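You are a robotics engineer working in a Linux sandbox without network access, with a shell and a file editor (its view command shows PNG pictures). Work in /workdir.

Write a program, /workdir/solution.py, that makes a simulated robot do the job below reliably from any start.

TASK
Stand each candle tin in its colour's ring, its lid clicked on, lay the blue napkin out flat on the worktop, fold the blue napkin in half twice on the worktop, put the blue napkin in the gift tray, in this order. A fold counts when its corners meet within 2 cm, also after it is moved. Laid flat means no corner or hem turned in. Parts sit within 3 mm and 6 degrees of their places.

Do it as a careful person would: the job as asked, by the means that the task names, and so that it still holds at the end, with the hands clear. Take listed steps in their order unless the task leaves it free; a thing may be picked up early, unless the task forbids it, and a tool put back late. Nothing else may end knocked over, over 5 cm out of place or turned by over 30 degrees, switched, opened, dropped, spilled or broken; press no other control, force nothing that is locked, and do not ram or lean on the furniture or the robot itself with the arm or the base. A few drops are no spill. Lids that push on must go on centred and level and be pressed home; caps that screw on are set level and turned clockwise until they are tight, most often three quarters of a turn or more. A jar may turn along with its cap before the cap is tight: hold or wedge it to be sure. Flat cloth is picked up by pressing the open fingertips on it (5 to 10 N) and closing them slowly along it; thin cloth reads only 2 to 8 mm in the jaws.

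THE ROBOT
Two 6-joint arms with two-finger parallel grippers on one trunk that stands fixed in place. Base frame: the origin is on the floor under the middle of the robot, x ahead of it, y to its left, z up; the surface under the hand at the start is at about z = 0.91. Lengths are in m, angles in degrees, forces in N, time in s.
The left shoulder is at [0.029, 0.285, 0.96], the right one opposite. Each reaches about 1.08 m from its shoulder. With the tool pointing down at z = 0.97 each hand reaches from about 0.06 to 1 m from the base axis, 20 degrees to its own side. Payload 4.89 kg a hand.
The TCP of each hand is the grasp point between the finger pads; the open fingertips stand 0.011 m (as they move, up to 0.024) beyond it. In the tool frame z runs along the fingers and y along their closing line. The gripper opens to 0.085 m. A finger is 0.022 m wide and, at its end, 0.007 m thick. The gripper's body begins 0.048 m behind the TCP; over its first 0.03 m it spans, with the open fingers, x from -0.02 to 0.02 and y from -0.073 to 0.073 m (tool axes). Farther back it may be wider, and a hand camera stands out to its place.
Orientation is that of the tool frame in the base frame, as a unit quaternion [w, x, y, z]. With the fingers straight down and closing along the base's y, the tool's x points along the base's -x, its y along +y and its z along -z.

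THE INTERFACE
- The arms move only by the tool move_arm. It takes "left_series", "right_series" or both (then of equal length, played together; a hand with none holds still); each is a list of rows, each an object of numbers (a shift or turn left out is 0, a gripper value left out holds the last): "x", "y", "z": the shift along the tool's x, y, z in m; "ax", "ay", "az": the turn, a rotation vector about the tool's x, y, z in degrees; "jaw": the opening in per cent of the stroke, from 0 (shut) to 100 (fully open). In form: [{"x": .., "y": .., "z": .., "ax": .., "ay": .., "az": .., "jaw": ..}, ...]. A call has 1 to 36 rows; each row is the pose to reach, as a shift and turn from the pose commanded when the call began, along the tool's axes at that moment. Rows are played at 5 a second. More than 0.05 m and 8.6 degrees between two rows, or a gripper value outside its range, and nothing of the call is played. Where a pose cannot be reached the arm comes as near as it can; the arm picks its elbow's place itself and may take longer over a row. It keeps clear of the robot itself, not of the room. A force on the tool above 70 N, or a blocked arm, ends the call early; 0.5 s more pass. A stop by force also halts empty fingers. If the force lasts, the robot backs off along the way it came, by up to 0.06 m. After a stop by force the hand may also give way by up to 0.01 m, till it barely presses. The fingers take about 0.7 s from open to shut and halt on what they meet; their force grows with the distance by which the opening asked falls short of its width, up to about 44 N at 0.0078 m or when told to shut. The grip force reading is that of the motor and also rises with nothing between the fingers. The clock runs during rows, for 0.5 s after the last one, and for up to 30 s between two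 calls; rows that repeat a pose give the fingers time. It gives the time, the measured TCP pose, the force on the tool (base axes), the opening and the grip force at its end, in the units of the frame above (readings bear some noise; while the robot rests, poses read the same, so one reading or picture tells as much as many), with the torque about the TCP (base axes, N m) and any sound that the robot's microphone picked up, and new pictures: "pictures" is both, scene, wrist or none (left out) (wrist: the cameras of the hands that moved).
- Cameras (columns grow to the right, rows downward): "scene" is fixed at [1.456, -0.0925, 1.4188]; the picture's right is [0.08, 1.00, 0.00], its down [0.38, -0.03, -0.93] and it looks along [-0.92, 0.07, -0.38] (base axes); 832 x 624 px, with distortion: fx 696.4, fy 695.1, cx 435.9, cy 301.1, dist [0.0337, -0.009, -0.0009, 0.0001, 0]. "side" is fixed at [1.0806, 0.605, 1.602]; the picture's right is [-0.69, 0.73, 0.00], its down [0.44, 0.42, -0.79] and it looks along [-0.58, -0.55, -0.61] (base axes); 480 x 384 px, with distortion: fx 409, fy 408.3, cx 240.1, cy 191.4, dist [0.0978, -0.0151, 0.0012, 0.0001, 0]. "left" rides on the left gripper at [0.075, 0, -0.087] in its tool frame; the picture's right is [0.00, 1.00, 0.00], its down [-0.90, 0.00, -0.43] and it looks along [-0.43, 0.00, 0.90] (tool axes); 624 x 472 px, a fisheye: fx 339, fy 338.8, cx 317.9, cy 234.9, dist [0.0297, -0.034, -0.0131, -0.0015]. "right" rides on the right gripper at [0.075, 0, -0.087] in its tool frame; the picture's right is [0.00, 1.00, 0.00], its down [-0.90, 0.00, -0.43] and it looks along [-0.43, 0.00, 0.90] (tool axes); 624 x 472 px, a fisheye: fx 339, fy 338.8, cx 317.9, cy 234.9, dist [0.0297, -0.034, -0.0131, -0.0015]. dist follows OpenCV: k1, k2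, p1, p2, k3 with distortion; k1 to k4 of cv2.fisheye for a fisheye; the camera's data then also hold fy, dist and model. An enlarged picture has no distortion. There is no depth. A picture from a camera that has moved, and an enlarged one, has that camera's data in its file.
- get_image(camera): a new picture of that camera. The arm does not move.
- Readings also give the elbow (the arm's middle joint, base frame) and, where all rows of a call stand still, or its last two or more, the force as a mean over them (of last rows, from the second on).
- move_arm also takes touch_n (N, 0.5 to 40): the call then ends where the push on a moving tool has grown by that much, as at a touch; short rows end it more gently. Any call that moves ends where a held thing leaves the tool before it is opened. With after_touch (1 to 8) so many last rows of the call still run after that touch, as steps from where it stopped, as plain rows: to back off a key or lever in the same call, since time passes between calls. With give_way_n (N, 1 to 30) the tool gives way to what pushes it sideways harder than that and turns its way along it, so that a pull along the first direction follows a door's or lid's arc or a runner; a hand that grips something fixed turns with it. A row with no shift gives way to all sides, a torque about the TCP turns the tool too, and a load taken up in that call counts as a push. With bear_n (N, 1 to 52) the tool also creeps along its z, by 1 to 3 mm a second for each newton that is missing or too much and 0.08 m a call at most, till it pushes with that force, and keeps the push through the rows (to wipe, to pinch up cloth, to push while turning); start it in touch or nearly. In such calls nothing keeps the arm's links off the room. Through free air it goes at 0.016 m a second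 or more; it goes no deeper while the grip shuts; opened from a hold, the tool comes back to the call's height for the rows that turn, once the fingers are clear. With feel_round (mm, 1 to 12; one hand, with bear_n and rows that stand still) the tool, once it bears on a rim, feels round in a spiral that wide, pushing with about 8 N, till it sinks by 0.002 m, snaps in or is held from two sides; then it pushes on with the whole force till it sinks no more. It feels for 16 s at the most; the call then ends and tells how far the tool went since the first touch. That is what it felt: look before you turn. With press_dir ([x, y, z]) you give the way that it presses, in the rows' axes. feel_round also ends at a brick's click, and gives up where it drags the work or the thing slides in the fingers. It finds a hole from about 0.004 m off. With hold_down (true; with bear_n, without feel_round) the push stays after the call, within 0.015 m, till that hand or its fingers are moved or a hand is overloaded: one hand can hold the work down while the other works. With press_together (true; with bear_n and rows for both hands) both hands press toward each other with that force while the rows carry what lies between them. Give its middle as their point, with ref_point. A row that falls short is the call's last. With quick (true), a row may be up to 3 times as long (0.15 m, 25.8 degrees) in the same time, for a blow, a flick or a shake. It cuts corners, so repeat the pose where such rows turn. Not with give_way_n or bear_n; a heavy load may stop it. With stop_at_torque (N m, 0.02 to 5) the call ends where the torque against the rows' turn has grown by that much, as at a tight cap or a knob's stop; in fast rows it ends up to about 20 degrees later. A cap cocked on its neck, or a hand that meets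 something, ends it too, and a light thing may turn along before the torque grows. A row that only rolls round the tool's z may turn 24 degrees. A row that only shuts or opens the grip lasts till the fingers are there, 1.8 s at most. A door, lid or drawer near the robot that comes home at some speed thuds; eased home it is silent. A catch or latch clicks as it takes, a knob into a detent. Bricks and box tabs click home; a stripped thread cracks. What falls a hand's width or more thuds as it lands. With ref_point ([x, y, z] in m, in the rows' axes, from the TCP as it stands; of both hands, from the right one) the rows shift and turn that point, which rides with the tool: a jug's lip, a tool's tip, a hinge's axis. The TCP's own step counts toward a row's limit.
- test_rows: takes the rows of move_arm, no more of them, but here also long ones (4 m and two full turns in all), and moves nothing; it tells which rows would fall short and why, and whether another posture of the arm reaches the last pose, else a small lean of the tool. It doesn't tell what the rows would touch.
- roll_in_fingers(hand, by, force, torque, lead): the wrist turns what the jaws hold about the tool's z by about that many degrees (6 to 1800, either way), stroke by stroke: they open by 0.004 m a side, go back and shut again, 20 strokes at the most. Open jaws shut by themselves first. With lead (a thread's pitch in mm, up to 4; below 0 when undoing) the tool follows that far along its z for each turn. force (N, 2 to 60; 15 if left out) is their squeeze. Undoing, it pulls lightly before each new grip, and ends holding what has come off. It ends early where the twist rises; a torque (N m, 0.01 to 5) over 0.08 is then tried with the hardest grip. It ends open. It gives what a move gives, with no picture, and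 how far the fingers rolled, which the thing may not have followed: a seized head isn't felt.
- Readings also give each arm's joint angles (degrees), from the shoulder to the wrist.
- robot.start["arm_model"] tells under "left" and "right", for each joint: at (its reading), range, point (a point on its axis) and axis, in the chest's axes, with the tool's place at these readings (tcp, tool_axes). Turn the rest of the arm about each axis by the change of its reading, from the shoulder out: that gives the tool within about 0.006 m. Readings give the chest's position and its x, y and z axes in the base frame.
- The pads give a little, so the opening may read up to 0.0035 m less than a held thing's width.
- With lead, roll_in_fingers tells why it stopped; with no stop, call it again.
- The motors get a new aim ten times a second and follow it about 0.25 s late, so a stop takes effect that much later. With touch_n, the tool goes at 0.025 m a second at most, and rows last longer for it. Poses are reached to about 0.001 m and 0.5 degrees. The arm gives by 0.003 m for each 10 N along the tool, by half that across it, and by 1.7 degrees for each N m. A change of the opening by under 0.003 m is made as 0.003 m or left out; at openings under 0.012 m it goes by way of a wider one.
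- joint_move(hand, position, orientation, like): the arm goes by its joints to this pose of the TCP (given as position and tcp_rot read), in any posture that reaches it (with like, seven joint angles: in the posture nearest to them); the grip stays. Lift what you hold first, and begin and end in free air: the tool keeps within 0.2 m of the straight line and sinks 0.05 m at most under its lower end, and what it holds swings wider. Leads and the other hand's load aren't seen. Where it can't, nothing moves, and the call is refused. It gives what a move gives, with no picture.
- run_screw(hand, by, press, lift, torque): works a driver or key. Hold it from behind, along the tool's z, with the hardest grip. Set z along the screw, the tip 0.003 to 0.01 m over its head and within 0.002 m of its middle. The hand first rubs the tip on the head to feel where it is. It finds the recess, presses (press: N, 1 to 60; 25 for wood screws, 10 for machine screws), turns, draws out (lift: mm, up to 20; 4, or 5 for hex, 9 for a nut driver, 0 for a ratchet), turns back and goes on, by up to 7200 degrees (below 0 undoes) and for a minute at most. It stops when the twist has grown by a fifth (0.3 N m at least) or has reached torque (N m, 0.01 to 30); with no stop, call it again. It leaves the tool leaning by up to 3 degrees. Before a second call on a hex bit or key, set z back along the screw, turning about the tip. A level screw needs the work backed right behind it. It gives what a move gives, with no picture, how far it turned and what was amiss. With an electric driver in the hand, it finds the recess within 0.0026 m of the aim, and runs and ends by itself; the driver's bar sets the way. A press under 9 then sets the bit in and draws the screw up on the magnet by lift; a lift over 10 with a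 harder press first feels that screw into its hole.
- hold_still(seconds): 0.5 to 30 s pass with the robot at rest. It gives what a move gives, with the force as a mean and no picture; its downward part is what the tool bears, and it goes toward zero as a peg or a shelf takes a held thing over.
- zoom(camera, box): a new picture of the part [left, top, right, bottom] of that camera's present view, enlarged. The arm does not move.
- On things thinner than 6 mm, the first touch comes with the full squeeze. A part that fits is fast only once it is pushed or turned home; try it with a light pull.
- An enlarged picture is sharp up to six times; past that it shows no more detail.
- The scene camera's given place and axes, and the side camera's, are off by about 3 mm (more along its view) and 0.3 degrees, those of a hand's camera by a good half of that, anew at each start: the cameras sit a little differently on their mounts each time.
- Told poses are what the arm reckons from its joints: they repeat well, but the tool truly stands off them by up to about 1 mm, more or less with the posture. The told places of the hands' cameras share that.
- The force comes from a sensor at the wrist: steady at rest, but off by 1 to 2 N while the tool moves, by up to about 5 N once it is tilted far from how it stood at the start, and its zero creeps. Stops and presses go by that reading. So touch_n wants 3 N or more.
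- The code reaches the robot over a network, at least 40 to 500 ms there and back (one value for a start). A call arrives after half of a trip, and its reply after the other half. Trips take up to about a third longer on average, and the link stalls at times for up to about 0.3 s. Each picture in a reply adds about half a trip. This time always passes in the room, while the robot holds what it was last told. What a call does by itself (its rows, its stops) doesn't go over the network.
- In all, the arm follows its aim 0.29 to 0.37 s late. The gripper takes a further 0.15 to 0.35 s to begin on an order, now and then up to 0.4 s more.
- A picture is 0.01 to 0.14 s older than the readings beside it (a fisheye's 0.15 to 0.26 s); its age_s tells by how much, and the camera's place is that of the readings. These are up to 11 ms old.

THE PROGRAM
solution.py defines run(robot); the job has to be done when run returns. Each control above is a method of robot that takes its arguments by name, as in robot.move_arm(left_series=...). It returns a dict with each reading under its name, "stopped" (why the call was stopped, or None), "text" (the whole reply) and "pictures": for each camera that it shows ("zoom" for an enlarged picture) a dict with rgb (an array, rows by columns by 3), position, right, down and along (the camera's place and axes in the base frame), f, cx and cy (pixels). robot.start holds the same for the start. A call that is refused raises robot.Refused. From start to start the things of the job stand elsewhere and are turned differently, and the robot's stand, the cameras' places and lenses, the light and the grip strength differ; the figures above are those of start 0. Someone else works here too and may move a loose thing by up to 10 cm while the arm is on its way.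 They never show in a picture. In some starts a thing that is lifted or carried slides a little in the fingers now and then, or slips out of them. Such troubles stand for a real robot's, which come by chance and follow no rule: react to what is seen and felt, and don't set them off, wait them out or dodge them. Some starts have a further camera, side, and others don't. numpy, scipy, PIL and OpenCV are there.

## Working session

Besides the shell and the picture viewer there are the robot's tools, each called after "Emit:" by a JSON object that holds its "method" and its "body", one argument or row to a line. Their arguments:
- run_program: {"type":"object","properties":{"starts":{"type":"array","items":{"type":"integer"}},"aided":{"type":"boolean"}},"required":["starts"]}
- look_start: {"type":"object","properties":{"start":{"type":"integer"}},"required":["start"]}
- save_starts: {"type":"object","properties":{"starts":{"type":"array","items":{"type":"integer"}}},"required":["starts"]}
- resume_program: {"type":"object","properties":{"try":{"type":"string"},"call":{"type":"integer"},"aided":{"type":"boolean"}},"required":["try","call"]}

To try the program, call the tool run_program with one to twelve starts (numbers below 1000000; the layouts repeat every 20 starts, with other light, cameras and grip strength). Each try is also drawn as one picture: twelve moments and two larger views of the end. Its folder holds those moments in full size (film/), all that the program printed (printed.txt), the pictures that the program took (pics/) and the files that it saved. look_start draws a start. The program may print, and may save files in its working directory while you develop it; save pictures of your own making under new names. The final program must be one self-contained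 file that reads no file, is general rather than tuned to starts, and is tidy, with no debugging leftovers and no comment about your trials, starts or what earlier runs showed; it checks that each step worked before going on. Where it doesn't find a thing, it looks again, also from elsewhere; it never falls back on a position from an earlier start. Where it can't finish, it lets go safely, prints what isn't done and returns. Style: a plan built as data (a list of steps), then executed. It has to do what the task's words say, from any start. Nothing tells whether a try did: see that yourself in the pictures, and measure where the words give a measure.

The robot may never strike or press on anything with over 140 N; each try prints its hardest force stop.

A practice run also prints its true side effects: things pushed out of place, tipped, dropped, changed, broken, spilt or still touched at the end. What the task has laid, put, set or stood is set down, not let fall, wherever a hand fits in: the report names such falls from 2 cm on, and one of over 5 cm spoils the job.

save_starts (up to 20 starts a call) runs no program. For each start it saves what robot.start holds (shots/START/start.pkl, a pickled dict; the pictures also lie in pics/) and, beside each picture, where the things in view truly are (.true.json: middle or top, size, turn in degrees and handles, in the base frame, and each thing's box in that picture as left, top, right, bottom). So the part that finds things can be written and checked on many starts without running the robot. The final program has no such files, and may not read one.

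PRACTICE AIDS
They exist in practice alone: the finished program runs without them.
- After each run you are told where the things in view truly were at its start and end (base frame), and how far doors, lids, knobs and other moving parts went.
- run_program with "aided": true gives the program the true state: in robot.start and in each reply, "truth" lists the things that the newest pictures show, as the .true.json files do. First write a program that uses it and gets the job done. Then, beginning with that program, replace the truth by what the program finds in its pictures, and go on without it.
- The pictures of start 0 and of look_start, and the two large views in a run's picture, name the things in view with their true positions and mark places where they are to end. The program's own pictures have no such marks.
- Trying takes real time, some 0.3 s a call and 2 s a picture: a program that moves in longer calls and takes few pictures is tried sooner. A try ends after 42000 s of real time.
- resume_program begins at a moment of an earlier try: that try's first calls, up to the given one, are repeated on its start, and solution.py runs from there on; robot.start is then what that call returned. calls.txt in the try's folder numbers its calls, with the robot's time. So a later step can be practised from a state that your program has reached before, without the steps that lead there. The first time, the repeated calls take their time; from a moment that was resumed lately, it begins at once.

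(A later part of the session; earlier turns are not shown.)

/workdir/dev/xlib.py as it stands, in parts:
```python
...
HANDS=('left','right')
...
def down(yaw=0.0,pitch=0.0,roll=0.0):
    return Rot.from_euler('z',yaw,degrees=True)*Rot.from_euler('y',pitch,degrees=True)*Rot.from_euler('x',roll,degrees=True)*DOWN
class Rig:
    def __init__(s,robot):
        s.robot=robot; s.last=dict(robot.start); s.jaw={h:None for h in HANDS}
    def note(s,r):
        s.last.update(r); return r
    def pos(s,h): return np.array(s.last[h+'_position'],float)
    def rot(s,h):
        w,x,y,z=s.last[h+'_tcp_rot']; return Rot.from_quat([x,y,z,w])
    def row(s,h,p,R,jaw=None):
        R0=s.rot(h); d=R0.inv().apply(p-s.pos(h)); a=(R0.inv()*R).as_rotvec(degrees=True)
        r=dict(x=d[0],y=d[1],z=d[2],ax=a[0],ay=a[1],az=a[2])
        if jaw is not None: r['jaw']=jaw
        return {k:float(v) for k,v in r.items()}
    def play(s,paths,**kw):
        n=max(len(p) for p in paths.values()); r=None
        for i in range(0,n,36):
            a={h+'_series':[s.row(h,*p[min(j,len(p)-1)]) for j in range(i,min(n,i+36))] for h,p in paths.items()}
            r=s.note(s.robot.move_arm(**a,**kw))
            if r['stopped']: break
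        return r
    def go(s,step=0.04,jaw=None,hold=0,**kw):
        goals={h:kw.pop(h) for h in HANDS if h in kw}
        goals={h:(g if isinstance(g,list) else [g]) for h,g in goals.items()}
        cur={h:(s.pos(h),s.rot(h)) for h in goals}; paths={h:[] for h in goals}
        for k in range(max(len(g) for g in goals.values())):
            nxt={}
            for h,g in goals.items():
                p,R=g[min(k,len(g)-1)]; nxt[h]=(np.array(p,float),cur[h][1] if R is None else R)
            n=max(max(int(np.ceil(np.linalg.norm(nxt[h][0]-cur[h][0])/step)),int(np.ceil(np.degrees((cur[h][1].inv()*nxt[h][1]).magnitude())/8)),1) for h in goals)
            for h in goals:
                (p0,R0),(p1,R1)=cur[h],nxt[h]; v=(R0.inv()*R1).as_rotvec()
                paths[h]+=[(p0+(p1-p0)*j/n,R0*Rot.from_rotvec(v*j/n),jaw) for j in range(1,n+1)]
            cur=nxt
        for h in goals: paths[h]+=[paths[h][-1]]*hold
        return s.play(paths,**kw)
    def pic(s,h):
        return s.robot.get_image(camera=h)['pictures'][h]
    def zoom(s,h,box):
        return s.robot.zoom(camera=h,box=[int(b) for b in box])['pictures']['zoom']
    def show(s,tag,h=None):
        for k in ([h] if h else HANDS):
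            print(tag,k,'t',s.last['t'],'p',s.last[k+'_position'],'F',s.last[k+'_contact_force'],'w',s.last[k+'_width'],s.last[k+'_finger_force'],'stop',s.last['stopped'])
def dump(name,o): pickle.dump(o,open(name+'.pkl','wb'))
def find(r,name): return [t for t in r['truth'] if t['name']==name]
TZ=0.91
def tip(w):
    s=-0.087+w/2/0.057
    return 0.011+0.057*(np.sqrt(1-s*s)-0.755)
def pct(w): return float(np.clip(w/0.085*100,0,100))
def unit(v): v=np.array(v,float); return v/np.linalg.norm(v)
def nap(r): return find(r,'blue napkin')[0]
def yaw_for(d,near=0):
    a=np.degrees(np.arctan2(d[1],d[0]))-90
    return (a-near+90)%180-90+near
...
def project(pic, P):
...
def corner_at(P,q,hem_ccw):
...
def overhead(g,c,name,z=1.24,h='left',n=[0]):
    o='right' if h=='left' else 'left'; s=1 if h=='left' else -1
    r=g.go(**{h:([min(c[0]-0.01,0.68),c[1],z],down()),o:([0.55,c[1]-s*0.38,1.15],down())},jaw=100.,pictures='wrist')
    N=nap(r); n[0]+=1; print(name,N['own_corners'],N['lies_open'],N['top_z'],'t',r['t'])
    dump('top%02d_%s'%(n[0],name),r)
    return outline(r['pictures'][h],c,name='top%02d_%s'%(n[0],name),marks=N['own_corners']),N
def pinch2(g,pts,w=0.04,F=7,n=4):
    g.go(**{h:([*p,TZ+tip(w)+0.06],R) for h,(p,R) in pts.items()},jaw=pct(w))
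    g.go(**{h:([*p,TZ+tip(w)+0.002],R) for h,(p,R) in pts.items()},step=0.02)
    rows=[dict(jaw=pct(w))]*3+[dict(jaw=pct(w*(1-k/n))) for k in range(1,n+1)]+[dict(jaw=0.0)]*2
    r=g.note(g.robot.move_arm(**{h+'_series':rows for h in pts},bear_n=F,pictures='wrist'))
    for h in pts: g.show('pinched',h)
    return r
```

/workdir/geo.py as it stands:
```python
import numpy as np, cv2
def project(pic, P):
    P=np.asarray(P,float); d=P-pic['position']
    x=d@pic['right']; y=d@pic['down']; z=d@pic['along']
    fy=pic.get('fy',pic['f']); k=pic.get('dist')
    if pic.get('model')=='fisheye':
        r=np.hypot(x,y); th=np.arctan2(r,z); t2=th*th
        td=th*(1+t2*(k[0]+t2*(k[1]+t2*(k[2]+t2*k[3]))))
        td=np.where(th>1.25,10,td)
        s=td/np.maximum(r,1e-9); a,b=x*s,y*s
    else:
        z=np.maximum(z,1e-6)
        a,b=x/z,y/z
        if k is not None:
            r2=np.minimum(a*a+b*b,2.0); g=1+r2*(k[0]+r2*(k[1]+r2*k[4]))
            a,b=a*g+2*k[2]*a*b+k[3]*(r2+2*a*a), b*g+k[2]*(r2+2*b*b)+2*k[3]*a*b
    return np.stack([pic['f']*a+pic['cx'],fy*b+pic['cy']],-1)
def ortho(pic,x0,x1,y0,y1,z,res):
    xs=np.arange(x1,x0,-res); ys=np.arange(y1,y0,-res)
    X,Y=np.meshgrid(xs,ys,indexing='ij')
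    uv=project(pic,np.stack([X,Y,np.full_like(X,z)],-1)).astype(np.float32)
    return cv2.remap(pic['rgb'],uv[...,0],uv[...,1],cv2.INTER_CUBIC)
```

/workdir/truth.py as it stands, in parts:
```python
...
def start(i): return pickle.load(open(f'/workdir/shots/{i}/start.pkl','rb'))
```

View /workdir/v/t.jpg

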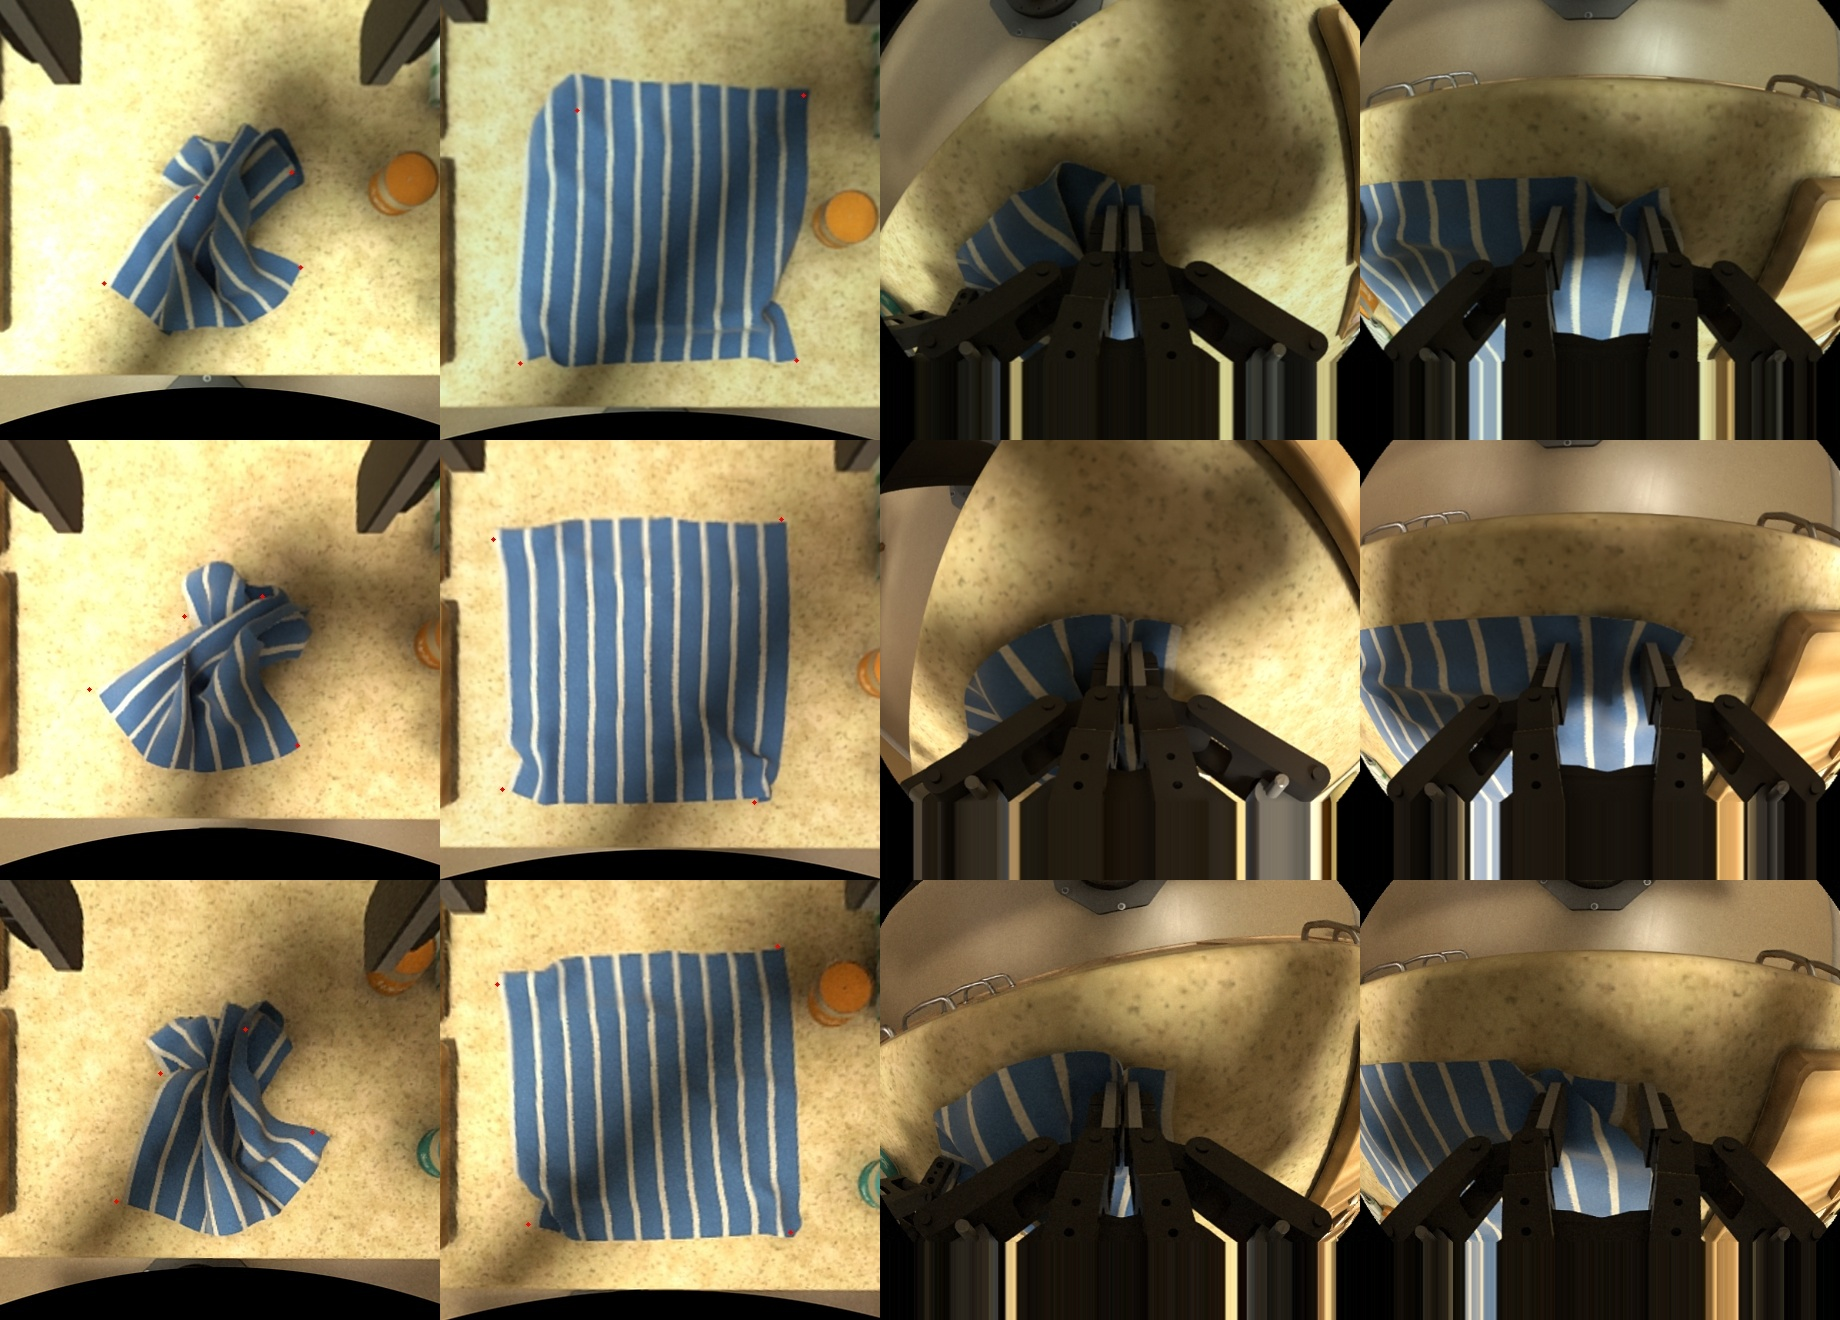

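```bash
cd /workdir; python3 -c "
import pickle,cv2,numpy as np
from geo import *
ims=[]
for s in (9,11):
    r=pickle.load(open(f'runs/004_start{s}/top02_flat.pkl','rb')); p=r['pictures']['left']
    C=np.array([t for t in r['truth'] if t['name']=='blue napkin'][0]['own_corners']); c=C.mean(0)
    im=ortho(p,c[0]-.17,c[0]+.1699,c[1]-.17,c[1]+.1699,0.912,0.0004)[:,:,::-1].copy()
    for q in C: cv2.circle(im,(int((c[1]+.17-q[1])/.0004),int((c[0]+.17-q[0])/.0004)),3,(0,0,255),-1)
    ims.append(im)
    row=im[330:350].astype(float).mean(0); v=(row[:,0]-row[:,2])/(row[:,0]+row[:,2]); m=v>0.02
    print(np.round(np.flatnonzero(np.diff(m.astype(int)))*0.4,1), np.linalg.norm(C-np.roll(C,-1,0),axis=1))
cv2.imwrite('v/t.jpg',np.hstack(ims))
"
```

```text
[ 45.2  66.8  72.8  96.4 101.6 124.8 130.4 153.2 158.8 181.2 187.6 209.6
 216.  238.4 244.8 266.8 274.  295.6 303.6 324.4] [0.28869361 0.28338666 0.25234302 0.24913651]
[ 33.6  55.6  62.   85.2  91.6 114.4 121.2 142.  148.4 170.8 178.  199.2
 206.8 227.6 235.2 255.2 263.2 284.8 292.8 314.4] [0.28370055 0.28625862 0.26212211 0.24100207]
```

View /workdir/v/t.jpg

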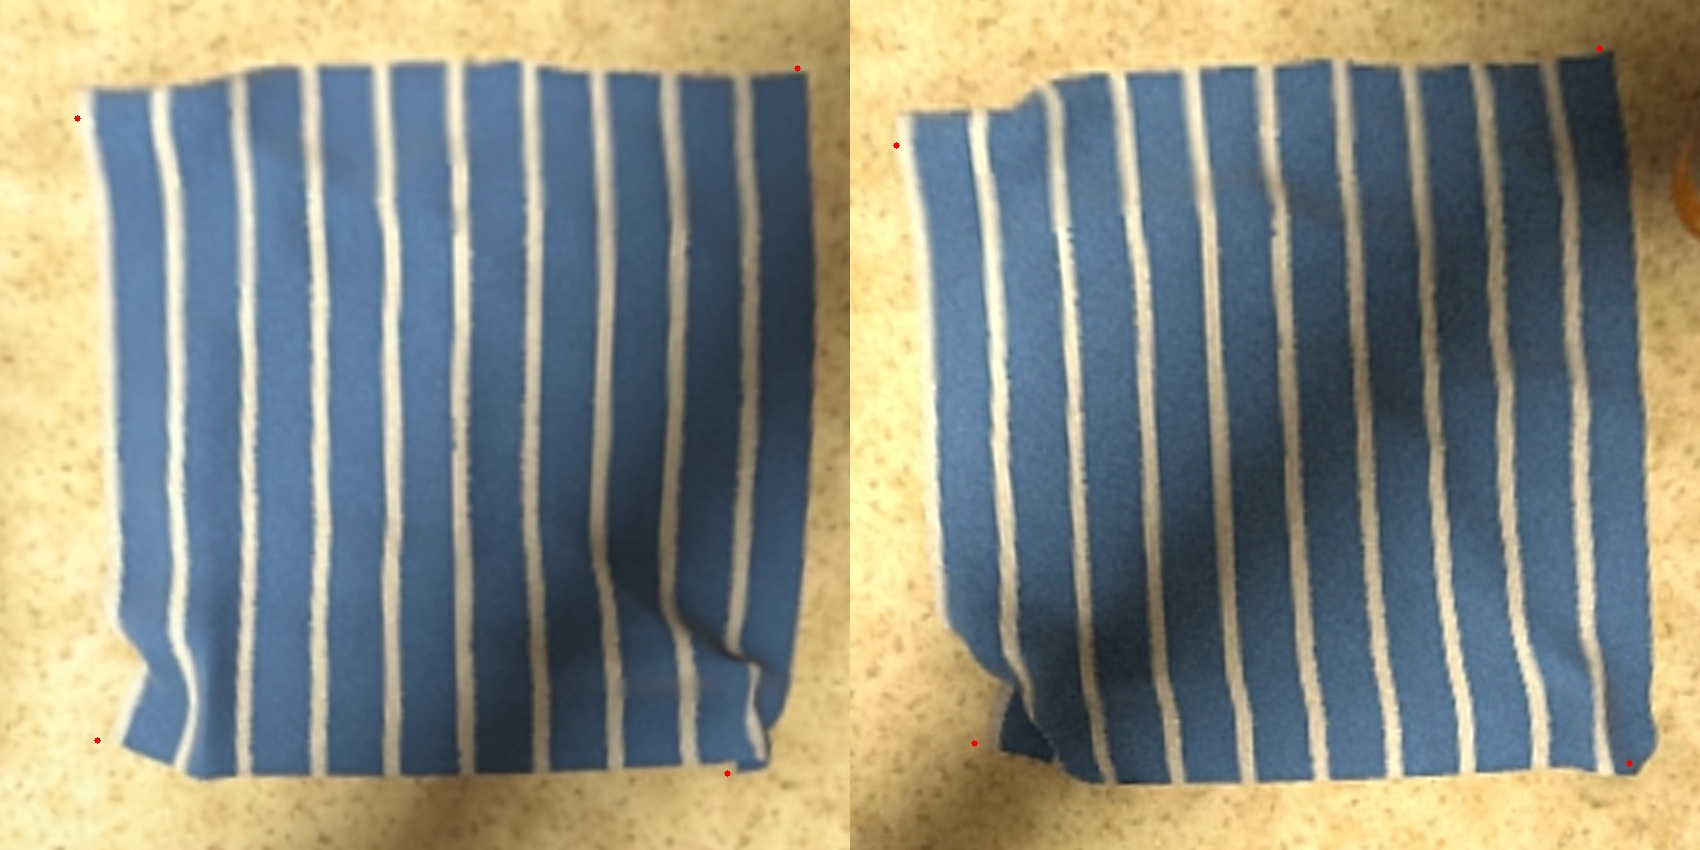

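```bash
cd /workdir; python3 - <<'E'
s=open('dev/xlib.py').read()
s=s.replace("""        s.robot=robot; s.last=dict(robot.start); s.jaw={h:None for h in HANDS}
    def note(s,r):
        s.last.update(r); return r
""","""        s.robot=robot; s.last=dict(robot.start); s.cmd={h:(s.pos(h),s.rot(h)) for h in HANDS}
    def note(s,r,aims=None,hands=HANDS):
        s.last.update(r)
        for h in hands:
            F=np.array(r[h+'_contact_force']); R=s.rot(h); f=R.inv().apply(F)
            est=s.pos(h)-R.apply(f*[0.00015,0.00015,0.0003])
            if aims and not r['stopped'] and np.linalg.norm(aims[h][0]-est)<0.004: s.cmd[h]=aims[h][:2]
            else:
                if aims and not r['stopped']: print('   short',h,np.round(aims[h][0]-est,4))
                s.cmd[h]=(est,R)
        return r
""")
s=s.replace("R0=s.rot(h); d=R0.inv().apply(p-s.pos(h));","p0,R0=s.cmd[h]; d=R0.inv().apply(p-p0);")
s=s.replace("r=s.note(s.robot.move_arm(**a,**kw))","r=s.note(s.robot.move_arm(**a,**kw),None if 'bear_n' in kw else {h:p[min(min(n,i+36),len(p))-1] for h,p in paths.items()},list(paths))")
s=s.replace("cur={h:(s.pos(h),s.rot(h)) for h in goals}","cur={h:s.cmd[h] for h in goals}")
s=s.replace("print(tag,k,'t',s.last['t'],'p',s.last[k+'_position'],'F',s.last[k+'_contact_force'],'w',s.last[k+'_width'],s.last[k+'_finger_force'],'stop',s.last['stopped'])","print(tag,k[0],s.last['t'],s.last[k+'_position'],'F',s.last[k+'_contact_force'],'w',s.last[k+'_width'],s.last[k+'_finger_force'],(s.last['stopped'] or '')[17:70])")
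s=s.replace("r=g.note(g.robot.move_arm(**{h+'_series':rows for h in pts},bear_n=F,pictures='wrist'))","r=g.note(g.robot.move_arm(**{h+'_series':rows for h in pts},bear_n=F,pictures='wrist'),None,list(pts))")
s+='''
KEYS={0:(.613,.075),1:(.651,.013),2:(.568,-.054),3:(.674,.08),4:(.761,.003),5:(.721,-.024),6:(.716,-.011),7:(.624,.022),8:(.727,.007),9:(.621,-.003),10:(.56,.049),11:(.518,-.104),12:(.707,-.093),13:(.601,-.052),14:(.594,-.102),15:(.684,-.038),16:(.621,.135),17:(.576,.012),18:(.61,.111),19:(.697,-.095)}
def which(r):
    c=np.array(nap(r)['centre'][:2]); return min(KEYS,key=lambda k:np.linalg.norm(c-KEYS[k]))
def tray(r): return np.array([t for t in find(r,'gift tray') if 'top' in t][0]['top'][:2])+[0,0.076]
def wrist(g,name):
    for h in HANDS: cv2.imwrite('w_%s_%s.jpg'%(name,h),(255*(g.pic(h)['rgb'][110:400,150:490,::-1]/255.)**0.6).astype(np.uint8))
def side(g,name,at,half=0.2):
    p=g.robot.start['pictures']['scene']; uv=project(p,at); r=half*p['f']/np.linalg.norm(np.array(at)-p['position'])
    H,W=p['rgb'].shape[:2]; u=np.clip(uv[0],r,W-r); v=np.clip(uv[1],r,H-r)
    cv2.imwrite('s_%s.jpg'%name,g.zoom('scene',[u-r,v-r,u+r,v+r])['rgb'][:,:,::-1])
'''
open('dev/xlib.py','w').write(s)
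E
cat > dev/e4.py <<'E'
# kind, a, b, w, closing angle from hem, lean at fold pick, lean at fold release
VAR={2:('Hin',.022,.012,.03,0,0,0),9:('Hin',.022,.012,.03,0,-40,25),11:('Hout',.010,.012,.03,0,-40,25),
     13:('Sin',.013,.022,.03,90,0,0),16:('Sout',.013,.010,.03,90,0,0),0:('Sout',.013,.010,.03,90,0,30),3:('Dout',.011,.011,.04,45,0,0),17:('Sout',.013,.016,.04,90,0,0)}
def grips(P,C,idx,V):
    _,a,b,w,ang=V[:5]; out={}
    for h,k,sg in (('left',idx[0],1),('right',idx[1],-1)):
        p,u,v=corner_at(P,C[k],h=='left')
        if h=='left': p=p-u*0.006
        yaw=yaw_for(u)-sg*ang
        out[h]=(p+u*a+v*b,yaw,p)
    return out
def run(robot):
    g=Rig(robot); t0=time.time(); V=VAR[which(robot.start)]; print(V)
    _,a,b,w,ang,p0,p1=V
    c=np.array(nap(robot.start)['centre'])[:2]; T=tray(robot.start)
    r=g.go(left=([0.56,0.30,1.27],down()),right=([0.56,-0.35,1.27],down()),pictures='wrist'); dump('survey',r)
    P,N=overhead(g,c,'start',z=1.15); C=np.array(N['own_corners'])[:,:2]
    G=grips(P,C,(3,2),V)
    pinch2(g,{h:(G[h][0],down(G[h][1])) for h in HANDS},w=w,n=3); wrist(g,'1pinch')
    g.go(**{h:([*G[h][0],1.0],None) for h in HANDS},step=0.03)
    y0=T[1]-0.36; xn=T[0]-0.125+0.02+b; hw=np.linalg.norm(G['left'][0]-G['right'][0])/2
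    def both(x,z,hw,p=0): return {h:([x,y0+s*hw,z],Rot.from_euler('y',p,degrees=True)*down(-s*ang)) for h,s in (('left',1),('right',-1))}
    def seq(L,**kw): return g.go(left=[k['left'] for k in L],right=[k['right'] for k in L],**kw)
    g.go(**both(xn+.15,1.24,hw),step=0.04); g.show('high')
    if min(g.last[h+'_width'] for h in HANDS)<0.001: return
    g.go(**both(xn+.15,1.24,0.145),step=0.004,touch_n=3); g.show('taut')
    hw=(g.pos('left')[1]-g.pos('right')[1])/2-0.002
    xf=min(xn+0.35,0.92)
    g.go(**both(xf,1.22,hw,-35),step=0.035,hold=1); side(g,'1hang',[xf,y0,1.08]); wrist(g,'2hang')
    seq([both(xf-0.04,1.16,hw,-30),both(xn+0.12,0.98,hw,-5),both(xn+.04,0.942,hw,0),both(xn,0.938,hw,0)],step=0.03); g.show('laid')
    paths={}
    for h,s in (('left',1),('right',-1)):
        p,R=g.cmd[h]; out=np.array([-np.sin(np.radians(ang)),s*np.cos(np.radians(ang)),0])
        paths[h]=[(p,R,0.)]*2+[(p+out*w/2*k/3,R,pct(w*k/3)) for k in (1,2,3)]
    g.play(paths,bear_n=4); wrist(g,'3open')
    g.go(**{h:(g.pos(h)+[0,0,.06],None) for h in HANDS})
    P,N=overhead(g,[xn+.12,y0],'flat'); C=np.array(N['own_corners'])[:,:2]
    if N['lies_open']<0.8: return
    G=grips(P,C,(3,2),V); far={'left':corner_at(P,C[0],False)[0]+[0,.006],'right':corner_at(P,C[1],True)[0]}
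    lean=lambda p:Rot.from_euler('y',p,degrees=True)
    def tcp(q,R,ww,dz): return np.array([*q,TZ+dz+0.011*abs(R.apply([1,0,0])[2])])-R.apply([0,0,tip(ww)])
    R0={h:lean(p0)*down(G[h][1]) for h in HANDS}
    q0={h:G[h][0]+[0.006*np.sin(np.radians(-p0)),0] for h in HANDS}
    g.go(**{h:(tcp(q0[h],R0[h],w,0.05),R0[h]) for h in HANDS},jaw=pct(w))
    g.go(**{h:(tcp(q0[h],R0[h],w,0.002),R0[h]) for h in HANDS},step=0.02)
    rows=[dict(jaw=pct(w))]*3+[dict(jaw=pct(w*(1-k/3))) for k in range(1,4)]+[dict(jaw=0.0)]*2
    dn=R0['left'].inv().apply([0,0,-1.]); kw=dict(press_dir=[float(x) for x in dn]) if p0 else {}
    g.note(robot.move_arm(left_series=rows,right_series=rows,bear_n=7,**kw)); g.show('pinched'); wrist(g,'4pinch')
    L=[]; q1={h:far[h]+(G[h][0]-G[h][2])*[-1,1] for h in HANDS}
    d0=np.linalg.norm(q0['left']-q0['right']); m=(q1['left']+q1['right'])/2; e=unit(q1['left']-q1['right'])
    q1={'left':m+e*d0/2,'right':m-e*d0/2}
    for t in np.linspace(0,1,11)[1:]:
        s=(1-np.cos(np.pi*t))/2; z=0.11*np.sin(np.pi*t)+0.008*t
        k={}
        for h in HANDS:
            R=lean(p0+(p1-p0)*t)*down(G[h][1]); k[h]=(tcp(q0[h]+(q1[h]-q0[h])*s,R,0,z),R)
        L.append(k)
    seq(L,step=0.03); g.show('folded'); side(g,'2fold',[xn+.2,y0,0.95]); wrist(g,'5fold')
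    g.go(**{h:g.cmd[h] for h in HANDS},jaw=pct(0.025),hold=2); wrist(g,'6open')
    g.go(**{h:[(g.pos(h)+[0.025,0,.01],None),(g.pos(h)+[0.025,0,.08],None)] for h in HANDS},step=0.02)
    overhead(g,[xn+.16,y0],'fold1')
    print('real',time.time()-t0)
E
cat dev/xlib.py dev/e4.py > solution.py
```

```text
(no output)
```

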